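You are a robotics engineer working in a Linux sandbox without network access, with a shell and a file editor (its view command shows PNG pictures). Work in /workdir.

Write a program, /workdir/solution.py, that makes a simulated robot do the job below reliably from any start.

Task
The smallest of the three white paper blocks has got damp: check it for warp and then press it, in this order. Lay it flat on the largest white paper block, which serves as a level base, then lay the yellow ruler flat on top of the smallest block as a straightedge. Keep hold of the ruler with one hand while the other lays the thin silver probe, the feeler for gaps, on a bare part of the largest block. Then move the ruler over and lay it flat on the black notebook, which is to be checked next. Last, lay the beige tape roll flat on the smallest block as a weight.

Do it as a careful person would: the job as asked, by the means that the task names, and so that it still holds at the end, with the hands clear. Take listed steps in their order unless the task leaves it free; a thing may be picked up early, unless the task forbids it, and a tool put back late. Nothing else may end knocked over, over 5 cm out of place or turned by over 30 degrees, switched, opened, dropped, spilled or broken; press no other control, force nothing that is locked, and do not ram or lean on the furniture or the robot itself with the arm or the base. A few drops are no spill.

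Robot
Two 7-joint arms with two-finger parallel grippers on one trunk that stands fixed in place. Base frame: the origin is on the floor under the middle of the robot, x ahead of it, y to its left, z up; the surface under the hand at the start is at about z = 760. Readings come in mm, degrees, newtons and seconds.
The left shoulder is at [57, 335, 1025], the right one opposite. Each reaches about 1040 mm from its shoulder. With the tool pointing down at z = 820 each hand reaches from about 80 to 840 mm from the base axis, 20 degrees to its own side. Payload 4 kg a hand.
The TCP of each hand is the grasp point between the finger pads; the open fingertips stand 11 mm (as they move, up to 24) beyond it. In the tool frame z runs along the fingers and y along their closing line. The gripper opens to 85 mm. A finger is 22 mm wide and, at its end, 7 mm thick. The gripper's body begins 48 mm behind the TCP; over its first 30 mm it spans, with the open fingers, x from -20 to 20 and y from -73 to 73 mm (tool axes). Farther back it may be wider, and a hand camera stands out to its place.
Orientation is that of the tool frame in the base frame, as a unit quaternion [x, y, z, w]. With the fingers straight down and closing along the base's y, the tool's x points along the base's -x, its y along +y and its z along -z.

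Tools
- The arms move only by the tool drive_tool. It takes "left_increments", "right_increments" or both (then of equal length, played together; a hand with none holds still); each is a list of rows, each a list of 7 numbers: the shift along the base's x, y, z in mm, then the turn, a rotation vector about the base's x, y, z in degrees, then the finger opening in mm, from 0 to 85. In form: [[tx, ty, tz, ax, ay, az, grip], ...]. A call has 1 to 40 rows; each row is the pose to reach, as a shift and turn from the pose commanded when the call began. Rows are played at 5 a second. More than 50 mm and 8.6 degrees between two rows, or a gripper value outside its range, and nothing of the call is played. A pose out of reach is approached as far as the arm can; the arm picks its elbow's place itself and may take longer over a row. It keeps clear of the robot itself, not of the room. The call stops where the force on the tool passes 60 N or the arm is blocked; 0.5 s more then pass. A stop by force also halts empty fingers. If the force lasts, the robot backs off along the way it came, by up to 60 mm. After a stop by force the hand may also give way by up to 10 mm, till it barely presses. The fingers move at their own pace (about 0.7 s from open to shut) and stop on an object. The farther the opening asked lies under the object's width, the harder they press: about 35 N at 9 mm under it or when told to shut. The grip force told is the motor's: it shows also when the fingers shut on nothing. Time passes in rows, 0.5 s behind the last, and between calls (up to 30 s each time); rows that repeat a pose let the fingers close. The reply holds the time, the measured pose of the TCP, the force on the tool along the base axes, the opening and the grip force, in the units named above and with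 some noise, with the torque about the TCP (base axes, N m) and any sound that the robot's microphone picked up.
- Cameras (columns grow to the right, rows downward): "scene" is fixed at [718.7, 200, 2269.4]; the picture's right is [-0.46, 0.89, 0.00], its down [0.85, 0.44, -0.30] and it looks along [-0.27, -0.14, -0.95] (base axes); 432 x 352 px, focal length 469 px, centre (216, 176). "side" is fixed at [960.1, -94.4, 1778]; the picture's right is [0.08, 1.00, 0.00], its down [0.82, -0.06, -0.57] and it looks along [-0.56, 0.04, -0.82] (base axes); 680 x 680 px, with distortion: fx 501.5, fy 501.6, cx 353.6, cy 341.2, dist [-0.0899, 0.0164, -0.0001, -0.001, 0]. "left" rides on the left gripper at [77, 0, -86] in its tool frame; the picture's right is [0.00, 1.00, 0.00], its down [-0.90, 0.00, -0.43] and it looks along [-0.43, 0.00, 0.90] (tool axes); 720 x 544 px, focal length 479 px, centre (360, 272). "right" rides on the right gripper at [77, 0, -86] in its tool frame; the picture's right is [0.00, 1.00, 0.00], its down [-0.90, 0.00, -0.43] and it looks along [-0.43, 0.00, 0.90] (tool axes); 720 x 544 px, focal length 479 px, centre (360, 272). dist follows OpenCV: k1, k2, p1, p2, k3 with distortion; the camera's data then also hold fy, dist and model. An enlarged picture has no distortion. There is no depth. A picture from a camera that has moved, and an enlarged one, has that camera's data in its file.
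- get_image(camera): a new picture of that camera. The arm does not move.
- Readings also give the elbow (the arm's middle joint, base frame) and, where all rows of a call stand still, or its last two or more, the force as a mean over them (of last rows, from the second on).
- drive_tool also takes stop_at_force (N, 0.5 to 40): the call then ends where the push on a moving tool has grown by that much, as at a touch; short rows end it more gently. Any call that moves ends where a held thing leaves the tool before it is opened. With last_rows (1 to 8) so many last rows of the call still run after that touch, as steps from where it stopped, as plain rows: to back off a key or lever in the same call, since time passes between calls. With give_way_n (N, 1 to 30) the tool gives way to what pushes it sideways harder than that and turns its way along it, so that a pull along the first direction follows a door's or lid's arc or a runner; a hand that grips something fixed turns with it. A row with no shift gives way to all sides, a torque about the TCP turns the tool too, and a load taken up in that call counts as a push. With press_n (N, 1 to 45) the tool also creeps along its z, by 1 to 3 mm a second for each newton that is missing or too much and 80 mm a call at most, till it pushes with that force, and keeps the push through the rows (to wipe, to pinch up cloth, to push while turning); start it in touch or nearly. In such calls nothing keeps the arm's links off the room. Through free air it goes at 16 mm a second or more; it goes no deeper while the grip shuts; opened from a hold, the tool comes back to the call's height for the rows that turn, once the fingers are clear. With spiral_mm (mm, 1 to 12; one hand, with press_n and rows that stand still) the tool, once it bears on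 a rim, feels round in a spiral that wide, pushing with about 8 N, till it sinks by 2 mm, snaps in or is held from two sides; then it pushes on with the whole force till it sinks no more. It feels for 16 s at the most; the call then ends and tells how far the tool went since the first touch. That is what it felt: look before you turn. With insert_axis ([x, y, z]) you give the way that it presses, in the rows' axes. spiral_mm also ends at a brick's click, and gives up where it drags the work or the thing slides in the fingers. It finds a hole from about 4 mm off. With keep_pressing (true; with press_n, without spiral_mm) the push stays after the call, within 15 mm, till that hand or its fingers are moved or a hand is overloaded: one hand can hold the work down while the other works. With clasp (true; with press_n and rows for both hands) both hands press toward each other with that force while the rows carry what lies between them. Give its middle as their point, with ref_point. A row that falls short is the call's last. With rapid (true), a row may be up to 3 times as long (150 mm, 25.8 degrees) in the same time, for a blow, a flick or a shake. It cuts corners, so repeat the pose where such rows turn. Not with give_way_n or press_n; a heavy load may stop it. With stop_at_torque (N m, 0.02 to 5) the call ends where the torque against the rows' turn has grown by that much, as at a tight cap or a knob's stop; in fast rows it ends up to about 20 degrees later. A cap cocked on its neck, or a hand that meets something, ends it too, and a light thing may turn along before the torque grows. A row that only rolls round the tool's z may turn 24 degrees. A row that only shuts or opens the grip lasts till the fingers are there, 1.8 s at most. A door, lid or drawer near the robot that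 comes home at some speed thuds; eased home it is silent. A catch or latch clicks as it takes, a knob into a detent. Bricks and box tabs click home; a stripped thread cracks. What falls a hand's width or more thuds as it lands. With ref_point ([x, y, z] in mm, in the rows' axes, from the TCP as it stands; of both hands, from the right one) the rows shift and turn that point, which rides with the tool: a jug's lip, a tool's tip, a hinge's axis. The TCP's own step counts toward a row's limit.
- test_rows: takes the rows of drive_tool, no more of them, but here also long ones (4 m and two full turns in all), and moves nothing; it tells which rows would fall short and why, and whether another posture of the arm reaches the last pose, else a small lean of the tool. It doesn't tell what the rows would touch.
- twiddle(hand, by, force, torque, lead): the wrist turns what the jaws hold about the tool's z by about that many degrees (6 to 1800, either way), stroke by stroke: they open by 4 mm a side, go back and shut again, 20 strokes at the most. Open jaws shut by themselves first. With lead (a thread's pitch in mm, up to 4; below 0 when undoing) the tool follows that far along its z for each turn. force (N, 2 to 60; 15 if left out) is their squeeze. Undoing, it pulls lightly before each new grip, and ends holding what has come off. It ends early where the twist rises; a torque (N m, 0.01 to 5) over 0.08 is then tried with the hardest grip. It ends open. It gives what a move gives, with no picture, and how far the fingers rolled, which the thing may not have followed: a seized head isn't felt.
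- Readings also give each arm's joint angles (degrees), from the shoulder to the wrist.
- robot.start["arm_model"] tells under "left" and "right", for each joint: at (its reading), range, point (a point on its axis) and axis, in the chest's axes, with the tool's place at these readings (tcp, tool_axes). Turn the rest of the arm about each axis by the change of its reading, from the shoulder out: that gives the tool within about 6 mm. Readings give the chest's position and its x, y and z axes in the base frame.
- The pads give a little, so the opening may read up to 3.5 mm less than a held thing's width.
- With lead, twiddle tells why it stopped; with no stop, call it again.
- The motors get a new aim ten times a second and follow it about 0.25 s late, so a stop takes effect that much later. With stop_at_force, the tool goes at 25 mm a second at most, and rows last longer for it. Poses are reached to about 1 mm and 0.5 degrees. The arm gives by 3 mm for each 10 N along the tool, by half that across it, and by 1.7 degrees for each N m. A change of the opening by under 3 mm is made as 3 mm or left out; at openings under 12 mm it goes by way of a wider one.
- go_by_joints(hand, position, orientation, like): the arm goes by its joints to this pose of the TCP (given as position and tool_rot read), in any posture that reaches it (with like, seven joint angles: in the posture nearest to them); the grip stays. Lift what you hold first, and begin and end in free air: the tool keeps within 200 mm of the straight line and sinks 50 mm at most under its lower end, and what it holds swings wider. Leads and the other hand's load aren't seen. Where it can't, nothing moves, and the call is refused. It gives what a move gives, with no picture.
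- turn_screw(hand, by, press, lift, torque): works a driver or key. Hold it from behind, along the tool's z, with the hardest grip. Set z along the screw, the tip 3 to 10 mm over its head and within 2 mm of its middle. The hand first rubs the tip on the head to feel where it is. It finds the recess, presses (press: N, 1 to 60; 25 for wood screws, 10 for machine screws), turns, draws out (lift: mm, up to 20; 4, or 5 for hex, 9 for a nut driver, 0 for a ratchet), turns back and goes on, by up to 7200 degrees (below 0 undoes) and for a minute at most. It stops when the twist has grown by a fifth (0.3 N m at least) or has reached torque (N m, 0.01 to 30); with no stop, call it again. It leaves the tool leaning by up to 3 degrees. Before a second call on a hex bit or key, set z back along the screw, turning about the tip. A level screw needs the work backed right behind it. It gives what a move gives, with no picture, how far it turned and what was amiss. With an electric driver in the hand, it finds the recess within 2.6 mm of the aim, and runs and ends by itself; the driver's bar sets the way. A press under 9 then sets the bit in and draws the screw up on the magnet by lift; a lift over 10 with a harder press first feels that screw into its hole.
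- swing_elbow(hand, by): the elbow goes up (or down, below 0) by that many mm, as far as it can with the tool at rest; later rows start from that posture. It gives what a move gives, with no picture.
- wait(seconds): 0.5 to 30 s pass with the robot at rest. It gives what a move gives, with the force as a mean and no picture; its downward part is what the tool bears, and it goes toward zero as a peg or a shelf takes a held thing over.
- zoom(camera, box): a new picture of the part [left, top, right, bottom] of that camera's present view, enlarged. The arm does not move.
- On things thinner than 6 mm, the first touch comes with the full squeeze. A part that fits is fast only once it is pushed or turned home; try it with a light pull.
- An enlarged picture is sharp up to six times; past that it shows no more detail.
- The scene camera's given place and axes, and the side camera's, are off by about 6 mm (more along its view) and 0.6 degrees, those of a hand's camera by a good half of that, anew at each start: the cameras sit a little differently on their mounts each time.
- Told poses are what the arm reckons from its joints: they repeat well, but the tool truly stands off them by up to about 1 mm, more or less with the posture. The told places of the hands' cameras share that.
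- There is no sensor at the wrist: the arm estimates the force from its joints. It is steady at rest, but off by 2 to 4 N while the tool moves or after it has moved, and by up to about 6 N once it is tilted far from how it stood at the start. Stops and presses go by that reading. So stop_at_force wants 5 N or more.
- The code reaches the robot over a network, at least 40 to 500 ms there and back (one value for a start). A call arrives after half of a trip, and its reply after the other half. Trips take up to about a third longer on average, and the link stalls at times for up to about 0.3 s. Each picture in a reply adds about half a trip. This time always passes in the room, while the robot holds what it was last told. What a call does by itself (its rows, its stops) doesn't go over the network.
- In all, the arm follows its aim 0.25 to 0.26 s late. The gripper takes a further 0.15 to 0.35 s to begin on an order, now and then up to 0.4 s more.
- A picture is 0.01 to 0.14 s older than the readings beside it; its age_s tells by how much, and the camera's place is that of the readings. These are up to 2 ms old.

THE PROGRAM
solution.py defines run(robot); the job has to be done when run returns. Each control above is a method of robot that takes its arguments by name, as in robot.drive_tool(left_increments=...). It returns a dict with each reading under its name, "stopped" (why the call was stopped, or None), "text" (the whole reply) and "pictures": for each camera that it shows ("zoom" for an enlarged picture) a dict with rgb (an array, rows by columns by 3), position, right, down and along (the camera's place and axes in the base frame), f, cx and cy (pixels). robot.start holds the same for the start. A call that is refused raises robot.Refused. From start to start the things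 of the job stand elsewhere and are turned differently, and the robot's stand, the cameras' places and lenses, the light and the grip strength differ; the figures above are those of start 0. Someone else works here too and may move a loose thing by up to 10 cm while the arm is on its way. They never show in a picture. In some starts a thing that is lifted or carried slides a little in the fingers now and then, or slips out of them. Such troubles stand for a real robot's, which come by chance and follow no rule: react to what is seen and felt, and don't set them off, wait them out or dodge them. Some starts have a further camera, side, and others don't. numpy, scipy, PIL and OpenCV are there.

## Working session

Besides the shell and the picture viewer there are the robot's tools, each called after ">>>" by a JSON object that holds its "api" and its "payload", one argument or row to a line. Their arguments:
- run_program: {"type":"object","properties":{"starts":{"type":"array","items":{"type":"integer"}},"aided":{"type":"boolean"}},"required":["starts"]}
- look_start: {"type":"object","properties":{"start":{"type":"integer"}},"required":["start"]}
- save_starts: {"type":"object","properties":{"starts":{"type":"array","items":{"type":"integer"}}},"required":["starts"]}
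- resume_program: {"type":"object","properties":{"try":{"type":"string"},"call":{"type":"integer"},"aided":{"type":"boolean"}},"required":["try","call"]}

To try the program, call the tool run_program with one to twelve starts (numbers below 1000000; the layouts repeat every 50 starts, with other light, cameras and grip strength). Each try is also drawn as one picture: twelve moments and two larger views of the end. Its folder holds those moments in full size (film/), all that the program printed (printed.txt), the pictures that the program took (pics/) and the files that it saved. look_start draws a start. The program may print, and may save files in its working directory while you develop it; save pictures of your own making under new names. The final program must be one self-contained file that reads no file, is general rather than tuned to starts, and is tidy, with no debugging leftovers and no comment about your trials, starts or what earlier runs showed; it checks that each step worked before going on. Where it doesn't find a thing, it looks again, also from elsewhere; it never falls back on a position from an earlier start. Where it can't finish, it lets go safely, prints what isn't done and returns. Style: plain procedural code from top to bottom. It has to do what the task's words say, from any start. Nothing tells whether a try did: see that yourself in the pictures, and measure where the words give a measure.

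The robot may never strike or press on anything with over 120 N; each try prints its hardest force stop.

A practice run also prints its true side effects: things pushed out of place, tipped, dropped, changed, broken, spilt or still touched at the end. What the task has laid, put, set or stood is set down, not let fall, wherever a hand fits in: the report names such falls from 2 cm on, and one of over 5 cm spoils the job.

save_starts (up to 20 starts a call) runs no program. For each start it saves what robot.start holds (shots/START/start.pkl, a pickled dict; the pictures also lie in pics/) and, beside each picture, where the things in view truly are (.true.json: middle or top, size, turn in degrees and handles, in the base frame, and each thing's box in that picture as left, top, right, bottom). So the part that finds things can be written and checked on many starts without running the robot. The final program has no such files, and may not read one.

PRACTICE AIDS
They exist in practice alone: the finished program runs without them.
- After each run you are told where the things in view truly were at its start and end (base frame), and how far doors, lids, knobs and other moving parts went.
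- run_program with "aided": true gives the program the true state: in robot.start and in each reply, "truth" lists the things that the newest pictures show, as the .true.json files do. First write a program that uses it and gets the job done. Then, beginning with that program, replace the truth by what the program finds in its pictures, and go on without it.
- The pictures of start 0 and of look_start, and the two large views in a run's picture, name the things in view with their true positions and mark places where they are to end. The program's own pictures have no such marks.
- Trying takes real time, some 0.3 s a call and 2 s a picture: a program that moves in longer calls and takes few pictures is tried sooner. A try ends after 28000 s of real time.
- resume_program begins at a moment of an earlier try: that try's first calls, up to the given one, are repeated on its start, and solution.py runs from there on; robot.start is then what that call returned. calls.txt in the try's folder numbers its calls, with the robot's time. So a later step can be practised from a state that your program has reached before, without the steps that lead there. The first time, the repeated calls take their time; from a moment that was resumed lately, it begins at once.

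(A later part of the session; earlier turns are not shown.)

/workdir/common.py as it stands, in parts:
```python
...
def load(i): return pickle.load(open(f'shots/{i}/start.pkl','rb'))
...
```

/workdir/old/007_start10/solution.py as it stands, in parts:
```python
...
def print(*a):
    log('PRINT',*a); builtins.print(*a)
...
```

>>> {"api": "run_program", "payload": {
  "starts": [40,41,42,43,44,45,46,47,48,49],
  "aided": false
}}

```text
start 40: the program ran to its end; ended at 218 s after 109 calls; force stops 0; side effects: none; picture: runs/037_start40/film.png
truly, at the start (base frame, mm): postcard block middle [442.0, -256.0, 765.0], turned 67.0 degrees; large paper block middle [476.0, -36.0, 765.0], turned 12.0 degrees; ruler middle [560.0, 300.0, 761.0], turned -90.0 degrees; stirring probe middle [571.0, -309.0, 764.0], turned 93.0 degrees; notebook middle [427.0, 477.0, 766.0], turned 175.0 degrees; masking tape middle [460.0, -528.0, 772.0], turned 116.0 degrees; quinacridone gold half pan middle [698.0, 160.0, 765.0], turned 12.0 degrees; alizarin crimson half pan middle [708.0, 109.0, 765.0], turned -91.0 degrees; naphthol red half pan middle [708.0, 130.0, 765.0], turned -92.0 degrees; quinacridone gold tube middle [684.0, 6.0, 766.0], turned 3.0 degrees; ultramarine blue half pan middle [707.0, 82.0, 765.0], turned -84.0 degrees; french ultramarine half pan middle [703.0, 58.0, 765.0], turned -84.0 degrees; quinacridone red half pan middle [717.0, 149.0, 765.0], turned -98.0 degrees; sap green half pan middle [705.0, 38.0, 765.0], turned -92.0 degrees; quinacridone burnt orange half pan middle [714.0, 175.0, 765.0], turned -56.0 degrees; leaf green half pan middle [705.0, 15.0, 765.0], turned -88.0 degrees
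truly, at the end (base frame, mm): postcard block middle [525.0, -21.0, 775.0], turned 101.0 degrees; large paper block middle [476.0, -36.0, 765.0], turned 12.0 degrees; ruler middle [425.0, 477.0, 774.0], turned -96.0 degrees; stirring probe middle [379.0, -55.0, 773.0], turned 102.0 degrees; notebook middle [427.0, 477.0, 766.0], turned 175.0 degrees; masking tape middle [524.0, -21.0, 792.0], turned 117.0 degrees; sponge middle [665.0, 555.0, 776.0]; fine marker middle [684.0, -397.0, 765.0], turned -96.0 degrees; watercolor block middle [695.0, 400.0, 765.0], turned -87.0 degrees; pencil middle [710.0, -470.0, 764.0], turned 6.0 degrees; cerulean blue tube middle [684.0, -325.0, 768.0], turned -87.0 degrees; burnt sienna tube middle [678.0, -288.0, 768.0], turned -94.0 degrees; marker cap middle [734.0, -402.0, 765.0], turned -96.0 degrees; cerulean blue tube cap middle [721.0, -323.0, 770.0], turned -87.0 degrees; burnt sienna tube cap middle [715.0, -290.0, 770.0], turned -94.0 degrees; round brush middle [793.0, 401.0, 764.0], turned 91.0 degrees
truly, parts that move: palette tin lid turns from 0 (shut) to 182 (open) degrees: 182 at the start, 182 to 182 on the way, 182 at the end
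A hand met something beside the small block.
Done.

start 41: the program ran to its end; ended at 202 s after 107 calls; force stops 0; side effects: none; picture: runs/037_start41/film.png
truly, at the start (base frame, mm): postcard block middle [374.0, -204.0, 765.0], turned -28.0 degrees; large paper block middle [435.0, 59.0, 765.0], turned 178.0 degrees; ruler middle [510.0, 400.0, 761.0], turned -90.0 degrees; stirring probe middle [606.0, -350.0, 764.0], turned 179.0 degrees; notebook middle [390.0, 420.0, 766.0], turned 0.0 degrees; masking tape middle [384.0, -489.0, 772.0], turned 40.0 degrees; burnt sienna tube middle [628.0, -188.0, 768.0], turned -94.0 degrees; cerulean blue tube middle [634.0, -225.0, 768.0], turned -87.0 degrees; fine marker middle [634.0, -297.0, 765.0], turned -96.0 degrees; burnt sienna tube cap middle [665.0, -190.0, 770.0], turned -94.0 degrees; cerulean blue tube cap middle [671.0, -223.0, 770.0], turned -87.0 degrees; palette tin middle [630.0, -70.0, 767.0], turned -90.0 degrees; marker cap middle [684.0, -302.0, 765.0], turned -96.0 degrees; pencil middle [660.0, -370.0, 764.0], turned 6.0 degrees; palette tin lid middle [703.0, -70.0, 766.0], turned to 182.0 degrees (shut 0.0, open 182.0); blank half pan middle [770.0, -198.0, 766.0], turned -60.0 degrees
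truly, at the end (base frame, mm): postcard block middle [472.0, 62.0, 775.0], turned -1.0 degrees; large paper block middle [435.0, 59.0, 765.0], turned 178.0 degrees; ruler middle [393.0, 419.0, 774.0], turned -90.0 degrees; stirring probe middle [335.0, 63.0, 773.0], turned 88.0 degrees; notebook middle [390.0, 420.0, 766.0], turned 0.0 degrees; masking tape middle [471.0, 60.0, 792.0], turned 39.0 degrees; watercolor block middle [645.0, 500.0, 765.0], turned -87.0 degrees; pencil middle [660.0, -370.0, 764.0], turned 6.0 degrees; fine marker middle [634.0, -297.0, 765.0], turned -96.0 degrees; sponge middle [615.0, 655.0, 776.0]; arylide yellow deep half pan middle [667.0, 316.0, 765.0], turned 4.0 degrees; quinacridone gold half pan middle [648.0, 260.0, 765.0], turned 12.0 degrees; quinacridone burnt orange half pan middle [664.0, 275.0, 765.0], turned -56.0 degrees; marker cap middle [684.0, -302.0, 765.0], turned -96.0 degrees; cerulean blue tube middle [634.0, -225.0, 768.0], turned -87.0 degrees; round brush middle [743.0, 501.0, 764.0], turned 91.0 degrees
truly, parts that move: palette tin lid turns from 0 (shut) to 182 (open) degrees: 182 at the start, 182 to 182 on the way, 182 at the end; scale tare button slides from 0 (shut) to 2 (open) mm: -0 at the start, -0 to -0 on the way, -0 at the end
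Done.

start 42: the program ran to its end; ended at 196 s after 104 calls; force stops 0; side effects: none; picture: runs/037_start42/film.png
truly, at the start (base frame, mm): postcard block middle [412.0, -377.0, 765.0], turned 107.0 degrees; large paper block middle [467.0, 71.0, 765.0], turned 3.0 degrees; ruler middle [560.0, 350.0, 761.0], turned -90.0 degrees; stirring probe middle [446.0, -127.0, 764.0], turned -122.0 degrees; notebook middle [440.0, 370.0, 766.0], turned 0.0 degrees; masking tape middle [451.0, -548.0, 772.0], turned -12.0 degrees; burnt sienna tube middle [678.0, -238.0, 768.0], turned -94.0 degrees; cerulean blue tube middle [684.0, -275.0, 768.0], turned -87.0 degrees; fine marker middle [684.0, -347.0, 765.0], turned -96.0 degrees; quinacridone gold half pan middle [698.0, 210.0, 765.0], turned 12.0 degrees; quinacridone gold tube middle [684.0, 56.0, 766.0], turned 3.0 degrees; alizarin crimson half pan middle [708.0, 159.0, 765.0], turned -91.0 degrees; naphthol red half pan middle [708.0, 180.0, 765.0], turned -92.0 degrees; ultramarine blue half pan middle [707.0, 132.0, 765.0], turned -84.0 degrees; french ultramarine half pan middle [703.0, 108.0, 765.0], turned -84.0 degrees; burnt sienna tube cap middle [715.0, -240.0, 770.0], turned -94.0 degrees
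truly, at the end (base frame, mm): postcard block middle [513.0, 73.0, 775.0], turned 95.0 degrees; large paper block middle [467.0, 71.0, 765.0], turned 3.0 degrees; ruler middle [442.0, 373.0, 774.0], turned -90.0 degrees; stirring probe middle [367.0, 67.0, 773.0], turned -87.0 degrees; notebook middle [440.0, 370.0, 766.0], turned 0.0 degrees; masking tape middle [513.0, 74.0, 792.0], turned -12.0 degrees; watercolor block middle [695.0, 450.0, 765.0], turned -87.0 degrees; sponge middle [665.0, 605.0, 776.0]; fine marker middle [684.0, -347.0, 765.0], turned -96.0 degrees; pencil middle [710.0, -420.0, 764.0], turned 6.0 degrees; cerulean blue tube middle [684.0, -275.0, 768.0], turned -87.0 degrees; marker cap middle [734.0, -351.0, 765.0], turned -96.0 degrees; burnt sienna tube middle [678.0, -238.0, 768.0], turned -94.0 degrees; cerulean blue tube cap middle [721.0, -273.0, 770.0], turned -87.0 degrees; arylide yellow deep half pan middle [717.0, 267.0, 765.0], turned 4.0 degrees; burnt sienna tube cap middle [715.0, -240.0, 770.0], turned -94.0 degrees
truly, parts that move: palette tin lid turns from 0 (shut) to 182 (open) degrees: 182 at the start, 182 to 182 on the way, 182 at the end; scale tare button slides from 0 (shut) to 2 (open) mm: -0 at the start, -0 to -0 on the way, -0 at the end
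Done.

start 43: the program ran to its end; ended at 201 s after 96 calls; force stops 0; side effects: none; picture: runs/037_start43/film.png
truly, at the start (base frame, mm): postcard block middle [411.0, -232.0, 765.0], turned 86.0 degrees; large paper block middle [461.0, -21.0, 765.0], turned -11.0 degrees; ruler middle [560.0, 350.0, 761.0], turned -90.0 degrees; stirring probe middle [562.0, -215.0, 764.0], turned -86.0 degrees; notebook middle [440.0, 370.0, 766.0], turned 0.0 degrees; masking tape middle [467.0, -396.0, 772.0], turned -67.0 degrees; burnt sienna tube middle [678.0, -238.0, 768.0], turned -94.0 degrees; cerulean blue tube middle [684.0, -275.0, 768.0], turned -87.0 degrees; palette tin middle [680.0, -120.0, 767.0], turned -90.0 degrees; burnt sienna tube cap middle [715.0, -240.0, 770.0], turned -94.0 degrees; fine marker middle [684.0, -347.0, 765.0], turned -96.0 degrees; cerulean blue tube cap middle [721.0, -273.0, 770.0], turned -87.0 degrees; palette tin lid middle [753.0, -120.0, 766.0], turned to 182.0 degrees (shut 0.0, open 182.0); marker cap middle [734.0, -351.0, 765.0], turned -96.0 degrees; quinacridone gold half pan middle [698.0, 210.0, 765.0], turned 12.0 degrees; pencil middle [710.0, -420.0, 764.0], turned 6.0 degrees
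truly, at the end (base frame, mm): postcard block middle [409.0, -14.0, 775.0], turned 81.0 degrees; large paper block middle [461.0, -21.0, 765.0], turned -10.0 degrees; ruler middle [445.0, 370.0, 774.0], turned -90.0 degrees; stirring probe middle [559.0, -39.0, 773.0], turned -100.0 degrees; notebook middle [440.0, 370.0, 766.0], turned 0.0 degrees; masking tape middle [408.0, -14.0, 792.0], turned -68.0 degrees; watercolor block middle [695.0, 450.0, 765.0], turned -87.0 degrees; sponge middle [665.0, 605.0, 776.0]; fine marker middle [684.0, -347.0, 765.0], turned -96.0 degrees; pencil middle [710.0, -420.0, 764.0], turned 6.0 degrees; cerulean blue tube middle [684.0, -275.0, 768.0], turned -87.0 degrees; marker cap middle [734.0, -351.0, 765.0], turned -96.0 degrees; burnt sienna tube middle [678.0, -238.0, 768.0], turned -94.0 degrees; cerulean blue tube cap middle [721.0, -273.0, 770.0], turned -87.0 degrees; arylide yellow deep half pan middle [717.0, 267.0, 765.0], turned 4.0 degrees; burnt sienna tube cap middle [715.0, -240.0, 770.0], turned -94.0 degrees
truly, parts that move: palette tin lid turns from 0 (shut) to 182 (open) degrees: 182 at the start, 182 to 182 on the way, 182 at the end
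Done.

start 44: the program ran to its end; ended at 228 s after 114 calls; force stops 0; side effects: none; picture: runs/037_start44/film.png
truly, at the start (base frame, mm): postcard block middle [357.0, -283.0, 765.0], turned 88.0 degrees; large paper block middle [430.0, 50.0, 765.0], turned -90.0 degrees; ruler middle [510.0, 350.0, 761.0], turned -90.0 degrees; stirring probe middle [354.0, -115.0, 764.0], turned 169.0 degrees; notebook middle [366.0, 353.0, 766.0], turned -10.0 degrees; masking tape middle [411.0, -469.0, 772.0], turned -154.0 degrees; cerulean blue tube middle [634.0, -275.0, 768.0], turned -87.0 degrees; burnt sienna tube middle [628.0, -238.0, 768.0], turned -94.0 degrees; fine marker middle [634.0, -347.0, 765.0], turned -96.0 degrees; burnt sienna tube cap middle [665.0, -240.0, 770.0], turned -94.0 degrees; cerulean blue tube cap middle [671.0, -273.0, 770.0], turned -87.0 degrees; marker cap middle [684.0, -352.0, 765.0], turned -96.0 degrees; palette tin middle [630.0, -120.0, 767.0], turned -90.0 degrees; pencil middle [660.0, -420.0, 764.0], turned 6.0 degrees; palette tin lid middle [703.0, -120.0, 766.0], turned to 182.0 degrees (shut 0.0, open 182.0); blank half pan middle [770.0, -248.0, 766.0], turned -60.0 degrees
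truly, at the end (base frame, mm): postcard block middle [430.0, 90.0, 775.0], turned 89.0 degrees; large paper block middle [430.0, 50.0, 765.0], turned -90.0 degrees; ruler middle [371.0, 358.0, 774.0], turned -100.0 degrees; stirring probe middle [426.0, -50.0, 773.0], turned -180.0 degrees; notebook middle [366.0, 353.0, 766.0], turned -10.0 degrees; masking tape middle [430.0, 89.0, 792.0], turned -152.0 degrees; watercolor block middle [645.0, 450.0, 765.0], turned -87.0 degrees; sponge middle [615.0, 605.0, 776.0]; fine marker middle [634.0, -347.0, 765.0], turned -96.0 degrees; pencil middle [660.0, -420.0, 764.0], turned 6.0 degrees; cerulean blue tube middle [634.0, -275.0, 768.0], turned -87.0 degrees; marker cap middle [684.0, -352.0, 765.0], turned -96.0 degrees; burnt sienna tube middle [628.0, -238.0, 768.0], turned -94.0 degrees; cerulean blue tube cap middle [671.0, -273.0, 770.0], turned -87.0 degrees; arylide yellow deep half pan middle [667.0, 266.0, 765.0], turned 4.0 degrees; round brush middle [743.0, 451.0, 764.0], turned 91.0 degrees
truly, parts that move: palette tin lid turns from 0 (shut) to 182 (open) degrees: 182 at the start, 182 to 182 on the way, 182 at the end; scale tare button slides from 0 (shut) to 2 (open) mm: -0 at the start, -0 to -0 on the way, -0 at the end
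The ruler is not in the left hand.
Done.

start 45: the program ran to its end; ended at 218 s after 107 calls; force stops 0; side effects: none; picture: runs/037_start45/film.png
truly, at the start (base frame, mm): postcard block middle [463.0, -221.0, 765.0], turned 49.0 degrees; large paper block middle [496.0, 121.0, 765.0], turned -177.0 degrees; ruler middle [639.0, 396.0, 761.0], turned 91.0 degrees; stirring probe middle [614.0, -132.0, 764.0], turned 78.0 degrees; notebook middle [479.0, 371.0, 766.0], turned 23.0 degrees; masking tape middle [646.0, -488.0, 772.0], turned -170.0 degrees; quinacridone gold tube middle [734.0, 106.0, 766.0], turned 3.0 degrees; french ultramarine half pan middle [753.0, 158.0, 765.0], turned -84.0 degrees; ultramarine blue half pan middle [757.0, 182.0, 765.0], turned -84.0 degrees; sap green half pan middle [755.0, 138.0, 765.0], turned -92.0 degrees; alizarin crimson half pan middle [758.0, 209.0, 765.0], turned -91.0 degrees; burnt sienna tube middle [728.0, -188.0, 768.0], turned -94.0 degrees; quinacridone gold half pan middle [748.0, 260.0, 765.0], turned 12.0 degrees; leaf green half pan middle [755.0, 115.0, 765.0], turned -88.0 degrees; naphthol red half pan middle [758.0, 230.0, 765.0], turned -92.0 degrees; cerulean blue tube middle [734.0, -225.0, 768.0], turned -87.0 degrees
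truly, at the end (base frame, mm): postcard block middle [530.0, 121.0, 775.0], turned 2.0 degrees; large paper block middle [496.0, 121.0, 765.0], turned -177.0 degrees; ruler middle [481.0, 372.0, 774.0], turned 113.0 degrees; stirring probe middle [398.0, 118.0, 773.0], turned 93.0 degrees; notebook middle [479.0, 371.0, 766.0], turned 23.0 degrees; masking tape middle [530.0, 120.0, 792.0], turned -169.0 degrees; watercolor block middle [745.0, 500.0, 765.0], turned -87.0 degrees; pencil middle [760.0, -370.0, 764.0], turned 6.0 degrees; fine marker middle [734.0, -297.0, 765.0], turned -96.0 degrees; sponge middle [715.0, 655.0, 776.0]; arylide yellow deep half pan middle [767.0, 316.0, 765.0], turned 4.0 degrees; quinacridone gold half pan middle [748.0, 260.0, 765.0], turned 12.0 degrees; quinacridone burnt orange half pan middle [764.0, 275.0, 765.0], turned -56.0 degrees; cerulean blue tube middle [734.0, -225.0, 768.0], turned -87.0 degrees; marker cap middle [784.0, -302.0, 765.0], turned -96.0 degrees; quinacridone red half pan middle [767.0, 249.0, 765.0], turned -98.0 degrees
truly, parts that move: palette tin lid turns from 0 (shut) to 182 (open) degrees: 182 at the start, 182 to 182 on the way, 182 at the end; scale tare button slides from 0 (shut) to 2 (open) mm: -0 at the start, -0 to -0 on the way, -0 at the end
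Done.

start 46: the program ran to its end; ended at 201 s after 116 calls; force stops 0; side effects: none; picture: runs/037_start46/film.png
truly, at the start (base frame, mm): postcard block middle [468.0, -210.0, 765.0], turned -47.0 degrees; large paper block middle [490.0, 56.0, 765.0], turned -85.0 degrees; ruler middle [610.0, 300.0, 761.0], turned -90.0 degrees; stirring probe middle [619.0, -196.0, 764.0], turned -102.0 degrees; notebook middle [490.0, 320.0, 766.0], turned 0.0 degrees; masking tape middle [469.0, -419.0, 772.0], turned 119.0 degrees; palette tin middle [730.0, -170.0, 767.0], turned -90.0 degrees; burnt sienna tube middle [728.0, -288.0, 768.0], turned -94.0 degrees; cerulean blue tube middle [734.0, -325.0, 768.0], turned -87.0 degrees; burnt sienna tube cap middle [765.0, -290.0, 770.0], turned -94.0 degrees; cerulean blue tube cap middle [771.0, -323.0, 770.0], turned -87.0 degrees; palette tin lid middle [803.0, -170.0, 766.0], turned to 182.0 degrees (shut 0.0, open 182.0); fine marker middle [734.0, -397.0, 765.0], turned -96.0 degrees; quinacridone gold tube middle [734.0, 6.0, 766.0], turned 3.0 degrees; quinacridone gold tube cap middle [766.0, -22.0, 764.0], turned -90.0 degrees; leaf green half pan middle [755.0, 15.0, 765.0], turned -88.0 degrees
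truly, at the end (base frame, mm): postcard block middle [484.0, 94.0, 775.0], turned -85.0 degrees; large paper block middle [490.0, 56.0, 765.0], turned -86.0 degrees; ruler middle [493.0, 345.0, 774.0], turned -90.0 degrees; stirring probe middle [497.0, -45.0, 773.0], turned 5.0 degrees; notebook middle [490.0, 320.0, 766.0], turned 0.0 degrees; masking tape middle [482.0, 91.0, 792.0], turned 121.0 degrees; sponge middle [715.0, 555.0, 776.0]; fine marker middle [734.0, -397.0, 765.0], turned -96.0 degrees; watercolor block middle [745.0, 400.0, 765.0], turned -87.0 degrees; pencil middle [760.0, -470.0, 764.0], turned 6.0 degrees; cerulean blue tube middle [734.0, -325.0, 768.0], turned -87.0 degrees; burnt sienna tube middle [728.0, -288.0, 768.0], turned -94.0 degrees; marker cap middle [784.0, -401.0, 765.0], turned -96.0 degrees; cerulean blue tube cap middle [771.0, -323.0, 770.0], turned -87.0 degrees; burnt sienna tube cap middle [765.0, -290.0, 770.0], turned -94.0 degrees
truly, parts that move: palette tin lid turns from 0 (shut) to 182 (open) degrees: 182 at the start, 182 to 182 on the way, 182 at the end
The ruler is not in the left hand.
Done.

start 47: the program ran to its end; ended at 233 s after 125 calls; force stops 0; side effects: none; picture: runs/037_start47/film.png
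truly, at the start (base frame, mm): postcard block middle [395.0, -162.0, 765.0], turned 91.0 degrees; large paper block middle [409.0, 81.0, 765.0], turned 16.0 degrees; ruler middle [510.0, 400.0, 761.0], turned -90.0 degrees; stirring probe middle [532.0, -352.0, 764.0], turned -85.0 degrees; notebook middle [366.0, 428.0, 766.0], turned -3.0 degrees; masking tape middle [369.0, -428.0, 772.0], turned 115.0 degrees; quinacridone gold tube middle [634.0, 106.0, 766.0], turned 3.0 degrees; alizarin crimson half pan middle [658.0, 209.0, 765.0], turned -91.0 degrees; ultramarine blue half pan middle [657.0, 182.0, 765.0], turned -84.0 degrees; french ultramarine half pan middle [653.0, 158.0, 765.0], turned -84.0 degrees; quinacridone gold half pan middle [648.0, 260.0, 765.0], turned 12.0 degrees; naphthol red half pan middle [658.0, 230.0, 765.0], turned -92.0 degrees; sap green half pan middle [655.0, 138.0, 765.0], turned -92.0 degrees; burnt sienna tube middle [628.0, -188.0, 768.0], turned -94.0 degrees; quinacridone red half pan middle [667.0, 249.0, 765.0], turned -98.0 degrees; leaf green half pan middle [655.0, 115.0, 765.0], turned -88.0 degrees
truly, at the end (base frame, mm): postcard block middle [457.0, 95.0, 775.0], turned 106.0 degrees; large paper block middle [409.0, 81.0, 765.0], turned 16.0 degrees; ruler middle [370.0, 426.0, 774.0], turned -92.0 degrees; stirring probe middle [314.0, 55.0, 773.0], turned -74.0 degrees; notebook middle [366.0, 428.0, 766.0], turned -3.0 degrees; masking tape middle [456.0, 92.0, 792.0], turned 119.0 degrees; watercolor block middle [645.0, 500.0, 765.0], turned -87.0 degrees; pencil middle [660.0, -370.0, 764.0], turned 6.0 degrees; fine marker middle [634.0, -297.0, 765.0], turned -96.0 degrees; sponge middle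 [615.0, 655.0, 776.0]; arylide yellow deep half pan middle [667.0, 316.0, 765.0], turned 4.0 degrees; quinacridone gold half pan middle [648.0, 260.0, 765.0], turned 12.0 degrees; quinacridone burnt orange half pan middle [664.0, 275.0, 765.0], turned -56.0 degrees; marker cap middle [684.0, -302.0, 765.0], turned -96.0 degrees; cerulean blue tube middle [634.0, -225.0, 768.0], turned -87.0 degrees; round brush middle [743.0, 501.0, 764.0], turned 91.0 degrees
truly, parts that move: palette tin lid turns from 0 (shut) to 182 (open) degrees: 182 at the start, 182 to 182 on the way, 182 at the end; scale tare button slides from 0 (shut) to 2 (open) mm: -0 at the start, -0 to -0 on the way, -0 at the end
The ruler is not in the left hand.
The ruler is not in the left hand.
Done.

start 48: the program ran to its end; ended at 206 s after 115 calls; force stops 0; side effects: none; picture: runs/037_start48/film.png
truly, at the start (base frame, mm): postcard block middle [499.0, -167.0, 765.0], turned -2.0 degrees; large paper block middle [537.0, 36.0, 765.0], turned 180.0 degrees; ruler middle [612.0, 384.0, 761.0], turned 82.0 degrees; stirring probe middle [596.0, -332.0, 764.0], turned 46.0 degrees; notebook middle [467.0, 483.0, 766.0], turned 6.0 degrees; masking tape middle [532.0, -494.0, 772.0], turned -144.0 degrees; burnt sienna tube middle [728.0, -238.0, 768.0], turned -94.0 degrees; cerulean blue tube middle [734.0, -275.0, 768.0], turned -87.0 degrees; fine marker middle [734.0, -347.0, 765.0], turned -96.0 degrees; palette tin middle [730.0, -120.0, 767.0], turned -90.0 degrees; burnt sienna tube cap middle [765.0, -240.0, 770.0], turned -94.0 degrees; quinacridone gold half pan middle [748.0, 210.0, 765.0], turned 12.0 degrees; cerulean blue tube cap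 middle [771.0, -273.0, 770.0], turned -87.0 degrees; naphthol red half pan middle [758.0, 180.0, 765.0], turned -92.0 degrees; alizarin crimson half pan middle [758.0, 159.0, 765.0], turned -91.0 degrees; quinacridone burnt orange half pan middle [764.0, 225.0, 765.0], turned -56.0 degrees
truly, at the end (base frame, mm): postcard block middle [578.0, 34.0, 775.0], turned 1.0 degrees; large paper block middle [537.0, 36.0, 765.0], turned 180.0 degrees; ruler middle [470.0, 489.0, 774.0], turned 95.0 degrees; stirring probe middle [438.0, 40.0, 773.0], turned 90.0 degrees; notebook middle [467.0, 483.0, 766.0], turned 6.0 degrees; masking tape middle [578.0, 33.0, 792.0], turned -145.0 degrees; sponge middle [715.0, 605.0, 776.0]; watercolor block middle [745.0, 450.0, 765.0], turned -87.0 degrees; fine marker middle [734.0, -347.0, 765.0], turned -96.0 degrees; pencil middle [760.0, -420.0, 764.0], turned 6.0 degrees; cerulean blue tube middle [734.0, -275.0, 768.0], turned -87.0 degrees; burnt sienna tube middle [728.0, -238.0, 768.0], turned -94.0 degrees; marker cap middle [784.0, -352.0, 765.0], turned -96.0 degrees; cerulean blue tube cap middle [771.0, -273.0, 770.0], turned -87.0 degrees; arylide yellow deep half pan middle [767.0, 266.0, 765.0], turned 4.0 degrees; burnt sienna tube cap middle [765.0, -240.0, 770.0], turned -94.0 degrees
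truly, parts that move: palette tin lid turns from 0 (shut) to 182 (open) degrees: 182 at the start, 182 to 182 on the way, 182 at the end; scale tare button slides from 0 (shut) to 2 (open) mm: -0 at the start, -0 to -0 on the way, -0 at the end
The ruler is not in the left hand.
Done.

start 49: the program ran to its end; ended at 232 s after 125 calls; force stops 0; side effects: none; picture: runs/037_start49/film.png
truly, at the start (base frame, mm): postcard block middle [405.0, -121.0, 765.0], turned -161.0 degrees; large paper block middle [453.0, 168.0, 765.0], turned 178.0 degrees; ruler middle [530.0, 442.0, 761.0], turned -91.0 degrees; stirring probe middle [540.0, -204.0, 764.0], turned -101.0 degrees; notebook middle [379.0, 493.0, 766.0], turned -85.0 degrees; masking tape middle [583.0, -481.0, 772.0], turned 152.0 degrees; burnt sienna tube middle [628.0, -188.0, 768.0], turned -94.0 degrees; cerulean blue tube middle [634.0, -225.0, 768.0], turned -87.0 degrees; burnt sienna tube cap middle [665.0, -190.0, 770.0], turned -94.0 degrees; palette tin middle [630.0, -70.0, 767.0], turned -90.0 degrees; cerulean blue tube cap middle [671.0, -223.0, 770.0], turned -87.0 degrees; fine marker middle [634.0, -297.0, 765.0], turned -96.0 degrees; palette tin lid middle [703.0, -70.0, 766.0], turned to 182.0 degrees (shut 0.0, open 182.0); marker cap middle [684.0, -302.0, 765.0], turned -96.0 degrees; quinacridone gold half pan middle [648.0, 260.0, 765.0], turned 12.0 degrees; naphthol red half pan middle [658.0, 230.0, 765.0], turned -92.0 degrees
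truly, at the end (base frame, mm): postcard block middle [492.0, 167.0, 775.0], turned 179.0 degrees; large paper block middle [455.0, 169.0, 765.0], turned 177.0 degrees; ruler middle [379.0, 489.0, 774.0], turned 6.0 degrees; stirring probe middle [357.0, 175.0, 773.0], turned -93.0 degrees; notebook middle [379.0, 493.0, 766.0], turned -85.0 degrees; masking tape middle [493.0, 166.0, 792.0], turned 154.0 degrees; watercolor block middle [645.0, 500.0, 765.0], turned -87.0 degrees; pencil middle [660.0, -370.0, 764.0], turned 6.0 degrees; fine marker middle [634.0, -297.0, 765.0], turned -96.0 degrees; sponge middle [615.0, 655.0, 776.0]; arylide yellow deep half pan middle [667.0, 316.0, 765.0], turned 4.0 degrees; quinacridone gold half pan middle [648.0, 260.0, 765.0], turned 12.0 degrees; quinacridone burnt orange half pan middle [664.0, 275.0, 765.0], turned -56.0 degrees; marker cap middle [684.0, -302.0, 765.0], turned -96.0 degrees; cerulean blue tube middle [634.0, -225.0, 768.0], turned -87.0 degrees; round brush middle [743.0, 501.0, 764.0], turned 91.0 degrees
truly, parts that move: palette tin lid turns from 0 (shut) to 182 (open) degrees: 182 at the start, 182 to 182 on the way, 182 at the end; scale tare button slides from 0 (shut) to 2 (open) mm: -0 at the start, -0 to -0 on the way, -0 at the end
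The ruler is not in the left hand.
The ruler is not in the left hand.
Done.
```

```bash
cd /workdir && cmp solution.py old/final_v2.py && echo same && ls runs/037_start40 runs/037_start40/film && ls runs/037_start40/pics | head -50 && cat runs/037_start47/calls.txt | cut -c1-200 | head -20
python3 - <<'E'
import numpy as np
E={40:[(525,-21,101),(476,-36,12),(425,477,-96),(379,-55,102),(427,477,175),(524,-21)],
41:[(472,62,-1),(435,59,178),(393,419,-90),(335,63,88),(390,420,0),(471,60)],
42:[(513,73,95),(467,71,3),(442,373,-90),(367,67,-87),(440,370,0),(513,74)],
43:[(409,-14,81),(461,-21,-10),(445,370,-90),(559,-39,-100),(440,370,0),(408,-14)],
44:[(430,90,89),(430,50,-90),(371,358,-100),(426,-50,-180),(366,353,-10),(430,89)],
45:[(530,121,2),(496,121,-177),(481,372,113),(398,118,93),(479,371,23),(530,120)],
46:[(484,94,-85),(490,56,-86),(493,345,-90),(497,-45,5),(490,320,0),(482,91)],
47:[(457,95,106),(409,81,16),(370,426,-92),(314,55,-74),(366,428,-3),(456,92)],
48:[(578,34,1),(537,36,180),(470,489,95),(438,40,90),(467,483,6),(578,33)],
49:[(492,167,179),(455,169,177),(379,489,6),(357,175,-93),(379,493,-85),(493,166)]}
h=lambda a:np.array([np.cos(np.radians(a)),np.sin(np.radians(a))])
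def tb(p,q): return np.array(p[:2])+np.array(q)@np.array([h(p[2]),h(p[2]+90)])
def depth(pts,p,L,W):
    u,v=np.abs((pts-np.array(p[:2]))@np.array([h(p[2]),h(p[2]+90)]).T).T
    return np.minimum(L/2-u,W/2-v)
for s,(sm,lg,ru,pr,nb,tp) in E.items():
    c=tb(sm,[[75,52.5],[75,-52.5],[-75,52.5],[-75,-52.5]]); p=tb(pr,[[u,0] for u in np.linspace(-70,70,29)])
    print(s,'small inside large by %.0f'%depth(c,lg,260,180).min(),'| probe inside large by %.0f, off small by %.0f'%(depth(p,lg,260,180).min(),-depth(p,sm,150,105).max()),
      '| ruler middle from notebook middle %.0f'%np.linalg.norm(np.subtract(ru[:2],nb[:2])),'| tape from small middle %.0f'%np.linalg.norm(np.subtract(tp,sm[:2])))
E
```

```text
same
runs/037_start40:
calls.txt
film
film.png
pics
printed.txt
solution.py

runs/037_start40/film:
00_0s.png
01_12s.png
02_58s.png
03_70s.png
04_84s.png
05_96s.png
06_118s.png
07_132s.png
08_148s.png
09_167s.png
10_198s.png
11_218s.png
000_left.json
000_left.png
000_right.json
000_right.png
000_scene.json
000_scene.png
000_side.json
000_side.png
002_left.json
002_left.png
003_right.json
003_right.png
005_left.json
005_left.png
007_right.json
007_right.png
009_left.json
009_left.png
010_right.json
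010_right.png
013_left.json
013_left.png
014_right.json
014_right.png
017_left.json
017_left.png
018_right.json
018_right.png
029_right.json
029_right.png
032_left.json
032_left.png
033_right.json
033_right.png
037_left.json
037_left.png
038_right.json
038_right.png
045_left.json
045_left.png
046_right.json
046_right.png
055_right.json
055_right.png
059_right.json
059_right.png
062_right.json
062_right.png
071_left.json
071_left.png
1 2.1 s drive_tool
2 2.2 s get_image
3 2.5 s get_image
4 4.6 s drive_tool
5 4.8 s get_image
6 5.1 s get_image
7 7.7 s drive_tool
8 7.9 s get_image
9 8.2 s get_image
10 11.2 s drive_tool
11 11.5 s get_image
12 11.8 s get_image
13 44.4 s drive_tool
14 44.6 s get_image
15 45.0 s get_image
16 47.2 s drive_tool
17 49.8 s drive_tool
18 50.0 s get_image
19 50.3 s get_image
20 54.2 s drive_tool
40 small inside large by 10 | probe inside large by 18, off small by 96 | ruler middle from notebook middle 2 | tape from small middle 1
41 small inside large by 17 | probe inside large by 19, off small by 61 | ruler middle from notebook middle 3 | tape from small middle 2
42 small inside large by 13 | probe inside large by 19, off small by 91 | ruler middle from notebook middle 4 | tape from small middle 1
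43 small inside large by 12 | probe inside large by 19, off small by 98 | ruler middle from notebook middle 5 | tape from small middle 1
44 small inside large by 14 | probe inside large by 16, off small by 64 | ruler middle from notebook middle 7 | tape from small middle 1
45 small inside large by 20 | probe inside large by 18, off small by 56 | ruler middle from notebook middle 2 | tape from small middle 1
46 small inside large by 16 | probe inside large by 20, off small by 65 | ruler middle from notebook middle 25 | tape from small middle 4
47 small inside large by 15 | probe inside large by 19, off small by 96 | ruler middle from notebook middle 4 | tape from small middle 3
48 small inside large by 13 | probe inside large by 16, off small by 64 | ruler middle from notebook middle 7 | tape from small middle 1
49 small inside large by 16 | probe inside large by 19, off small by 58 | ruler middle from notebook middle 4 | tape from small middle 1
```

View /workdir/runs/037_start47/film.png

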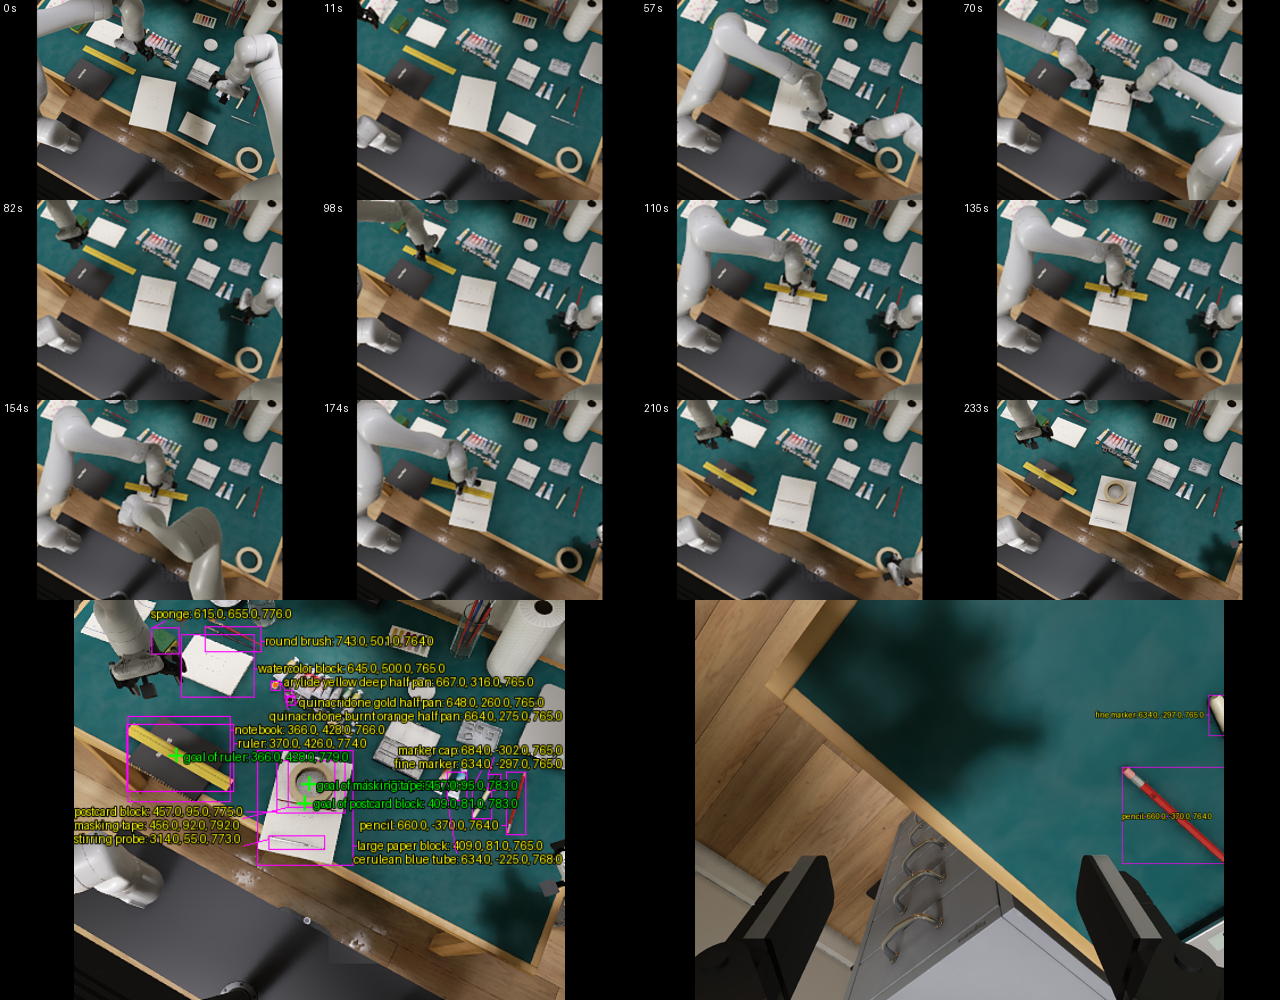

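```bash
cd /workdir && python3 - <<'E'
import glob,cv2,numpy as np,json,os
ends=[]
for s in range(40,50):
    f=sorted(glob.glob(f'runs/037_start{s}/film/*.png'))[-1]
    im=cv2.resize(cv2.imread(f),(432,352)); cv2.putText(im,str(s),(5,25),0,0.9,(0,0,255),2); ends.append(im)
ends+= [np.zeros_like(ends[0])]*2
cv2.imwrite('v/ends.png',np.vstack([np.hstack(ends[i:i+4]) for i in (0,4,8)]))
# the right hand's picture just after the probe is let go: low over the large block, last one before the left hand looks again
L={40:(379,-55),41:(335,63),42:(367,67),43:(559,-39),44:(426,-50),45:(398,118),46:(497,-45),47:(314,55),48:(438,40),49:(357,175)}
for s in range(40,50):
    rows=[]
    for j in sorted(glob.glob(f'runs/037_start{s}/pics/*_[lr]*t.json')):
        d=json.load(open(j)); rows.append((os.path.basename(j)[:-5],np.round(d['position']).astype(int).tolist()))
    if s==47: print(rows)
E
cat runs/037_start40/printed.txt; sed -n 13,32p runs/037_start40/calls.txt
```

```text
[('000_left', [428, 200, 1076]), ('000_right', [433, -187, 1108]), ('002_left', [305, 163, 1217]), ('003_right', [304, -163, 1216]), ('005_left', [403, 111, 986]), ('006_right', [404, -111, 986]), ('009_left', [480, 112, 1216]), ('010_right', [480, -113, 1217]), ('013_left', [310, 487, 1216]), ('014_right', [310, -487, 1216]), ('017_left', [318, -49, 933]), ('018_right', [320, -278, 933]), ('022_left', [317, -51, 871]), ('023_right', [321, -279, 869]), ('030_left', [354, 170, 900]), ('031_right', [414, -26, 900]), ('040_right', [344, 17, 1141]), ('044_right', [524, -254, 935]), ('048_right', [521, -252, 871]), ('055_left', [510, 321, 932]), ('059_left', [510, 322, 868]), ('068_left', [341, 141, 1191]), ('071_left', [481, 20, 932]), ('074_left', [482, 20, 888]), ('080_left', [483, 20, 906]), ('083_left', [484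, 20, 889]), ('092_right', [269, 145, 905]), ('096_right', [270, 146, 881]), ('100_right', [269, 146, 910]), ('107_left', [307, 222, 1190]), ('109_left', [461, 87, 932]), ('113_left', [461, 87, 888]), ('118_left', [367, 347, 905]), ('122_left', [367, 347, 882]), ('126_left', [268, 374, 1140]), ('130_right', [306, 8, 1140]), ('132_right', [280, -414, 934]), ('135_right', [279, -414, 870]), ('141_right', [368, 108, 922]), ('145_right', [368, 108, 894]), ('149_right', [366, 25, 1141])]
A hand met something beside the small block.
Done.
13 44.9 s drive_tool
14 45.1 s get_image
15 45.5 s get_image
16 47.1 s drive_tool
17 49.4 s drive_tool
18 50.7 s drive_tool
19 52.0 s drive_tool
20 53.4 s drive_tool
21 54.3 s drive_tool
22 58.0 s drive_tool
23 60.0 s drive_tool
24 60.3 s get_image
25 65.0 s drive_tool
26 65.2 s get_image
27 65.5 s get_image
28 67.4 s drive_tool
29 70.1 s drive_tool
30 70.4 s get_image
31 70.8 s get_image
32 74.8 s drive_tool
```

View /workdir/v/ends.png

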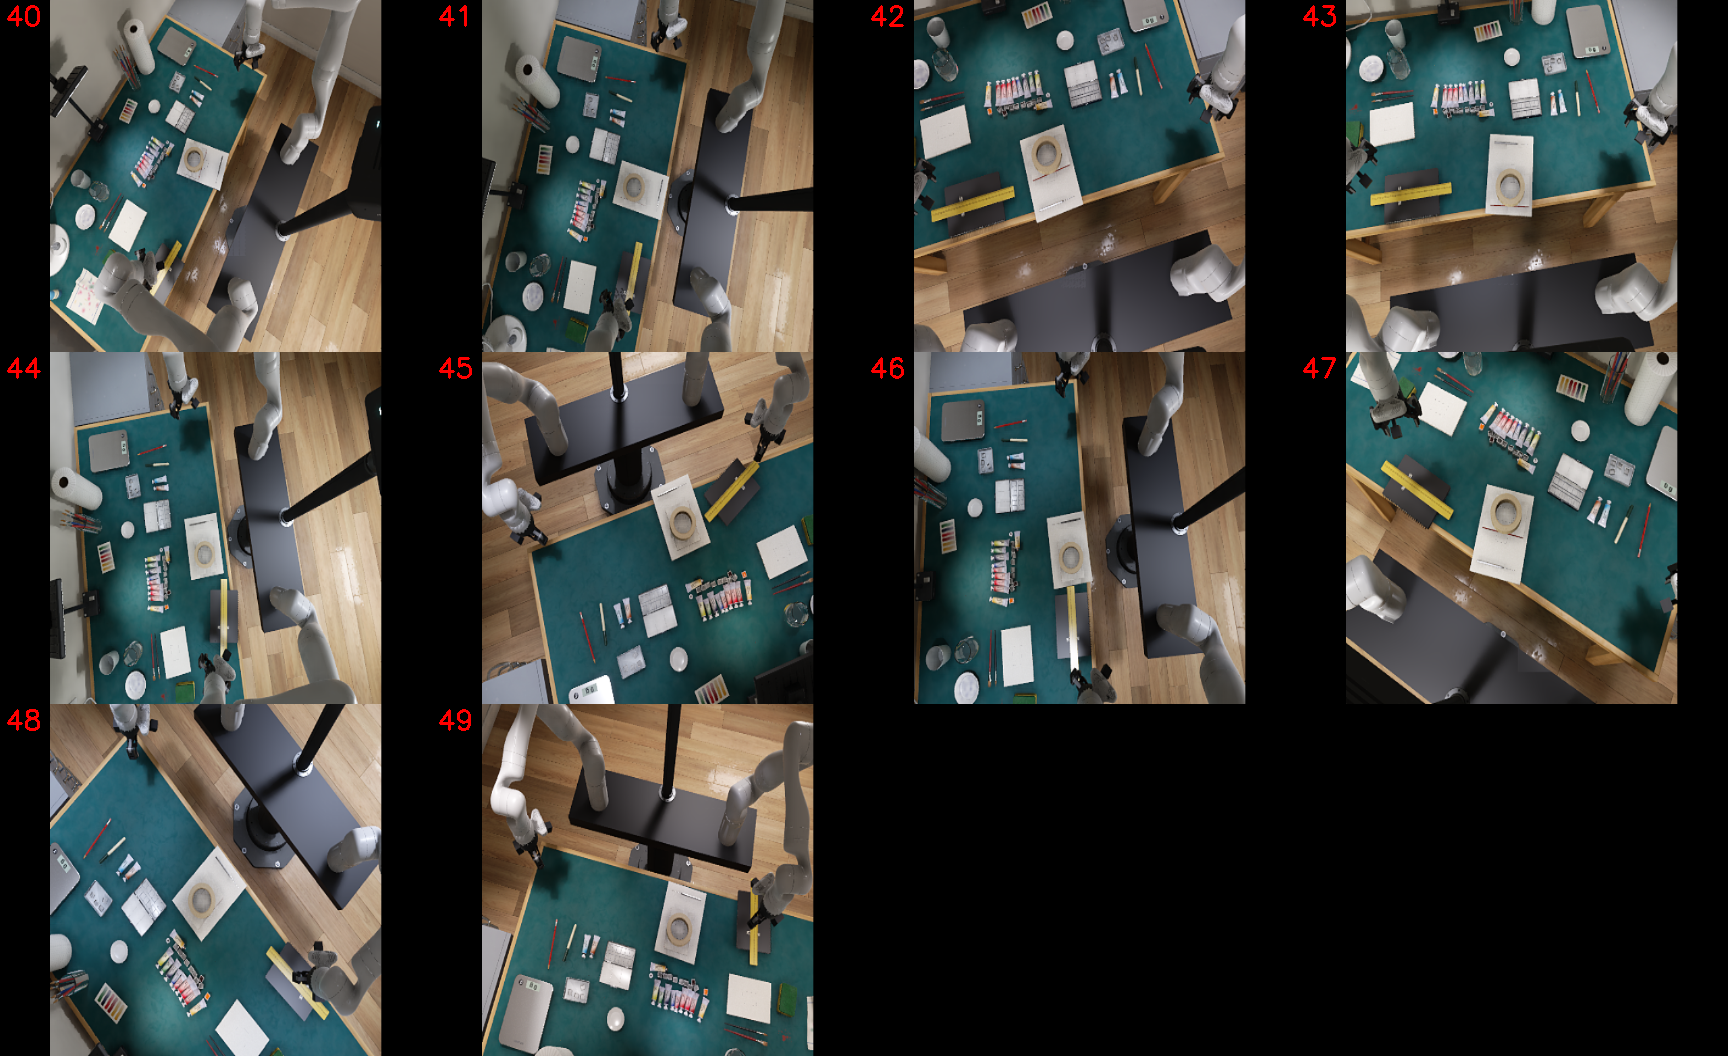

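```bash
cd /workdir && python3 - <<'E'
import glob,cv2,numpy as np,json,os,re
L={40:(379,-55),41:(335,63),42:(367,67),43:(559,-39),44:(426,-50),45:(398,118),46:(497,-45),47:(314,55),48:(438,40),49:(357,175)}
tiles=[]
for s in range(40,50):
    d=f'runs/037_start{s}'
    calls=[l.split() for l in open(d+'/calls.txt')]
    times=[float(c[1]) for c in calls if c[3]=='get_image']
    pics=[j for j in sorted(glob.glob(d+'/pics/*_[lr]*t.json')) if not os.path.basename(j).startswith('000')]
    assert len(pics)==len(times)
    seq=[(j,t,json.load(open(j))['position']) for j,t in zip(pics,times)]
    k=max(i for i,(j,t,p) in enumerate(seq[:-1]) if 'right' in j and 'left' in seq[i+1][0] and p[2]<940 and np.hypot(p[0]-L[s][0],p[1]-L[s][1])<160 and t>100)
    j,t,p=seq[k]
    films=[(abs(float(re.search(r'_(\d+)s',f).group(1))-(t-3)),f) for f in glob.glob(d+'/film/*.png')]
    f=min(films)[1]
    a=cv2.imread(f); w=a.shape[1]; a=cv2.resize(a[:,int(w*.115):int(w*.885)],(300,318)); b=cv2.resize(cv2.imread(j[:-5]+'.png'),(420,318))
    cv2.putText(a,f"{s} film {re.search(r'_(\d+)s',f).group(1)}s",(5,20),0,0.6,(0,0,255),2); cv2.putText(b,f'{t:.0f}s',(5,20),0,0.6,(0,0,255),2)
    tiles.append(np.hstack([a,b]))
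cv2.imwrite('v/held.png',np.vstack([np.hstack(tiles[i:i+2]) for i in range(0,10,2)]))
d='runs/037_start40/pics/'
cv2.imwrite('v/s40.png',np.hstack([cv2.resize(cv2.imread(d+n+'.png'),(480,363)) for n in ('003_right','018_right','029_right')]))
for n in ('003_right','018_right','029_right','033_right'): print(n,np.round(json.load(open(d+n+'.json'))['position']))
E
```

```text
003_right [ 304. -163. 1216.]
018_right [ 327. -330.  934.]
029_right [ 313. -258. 1191.]
033_right [ 365. -386.  934.]
```

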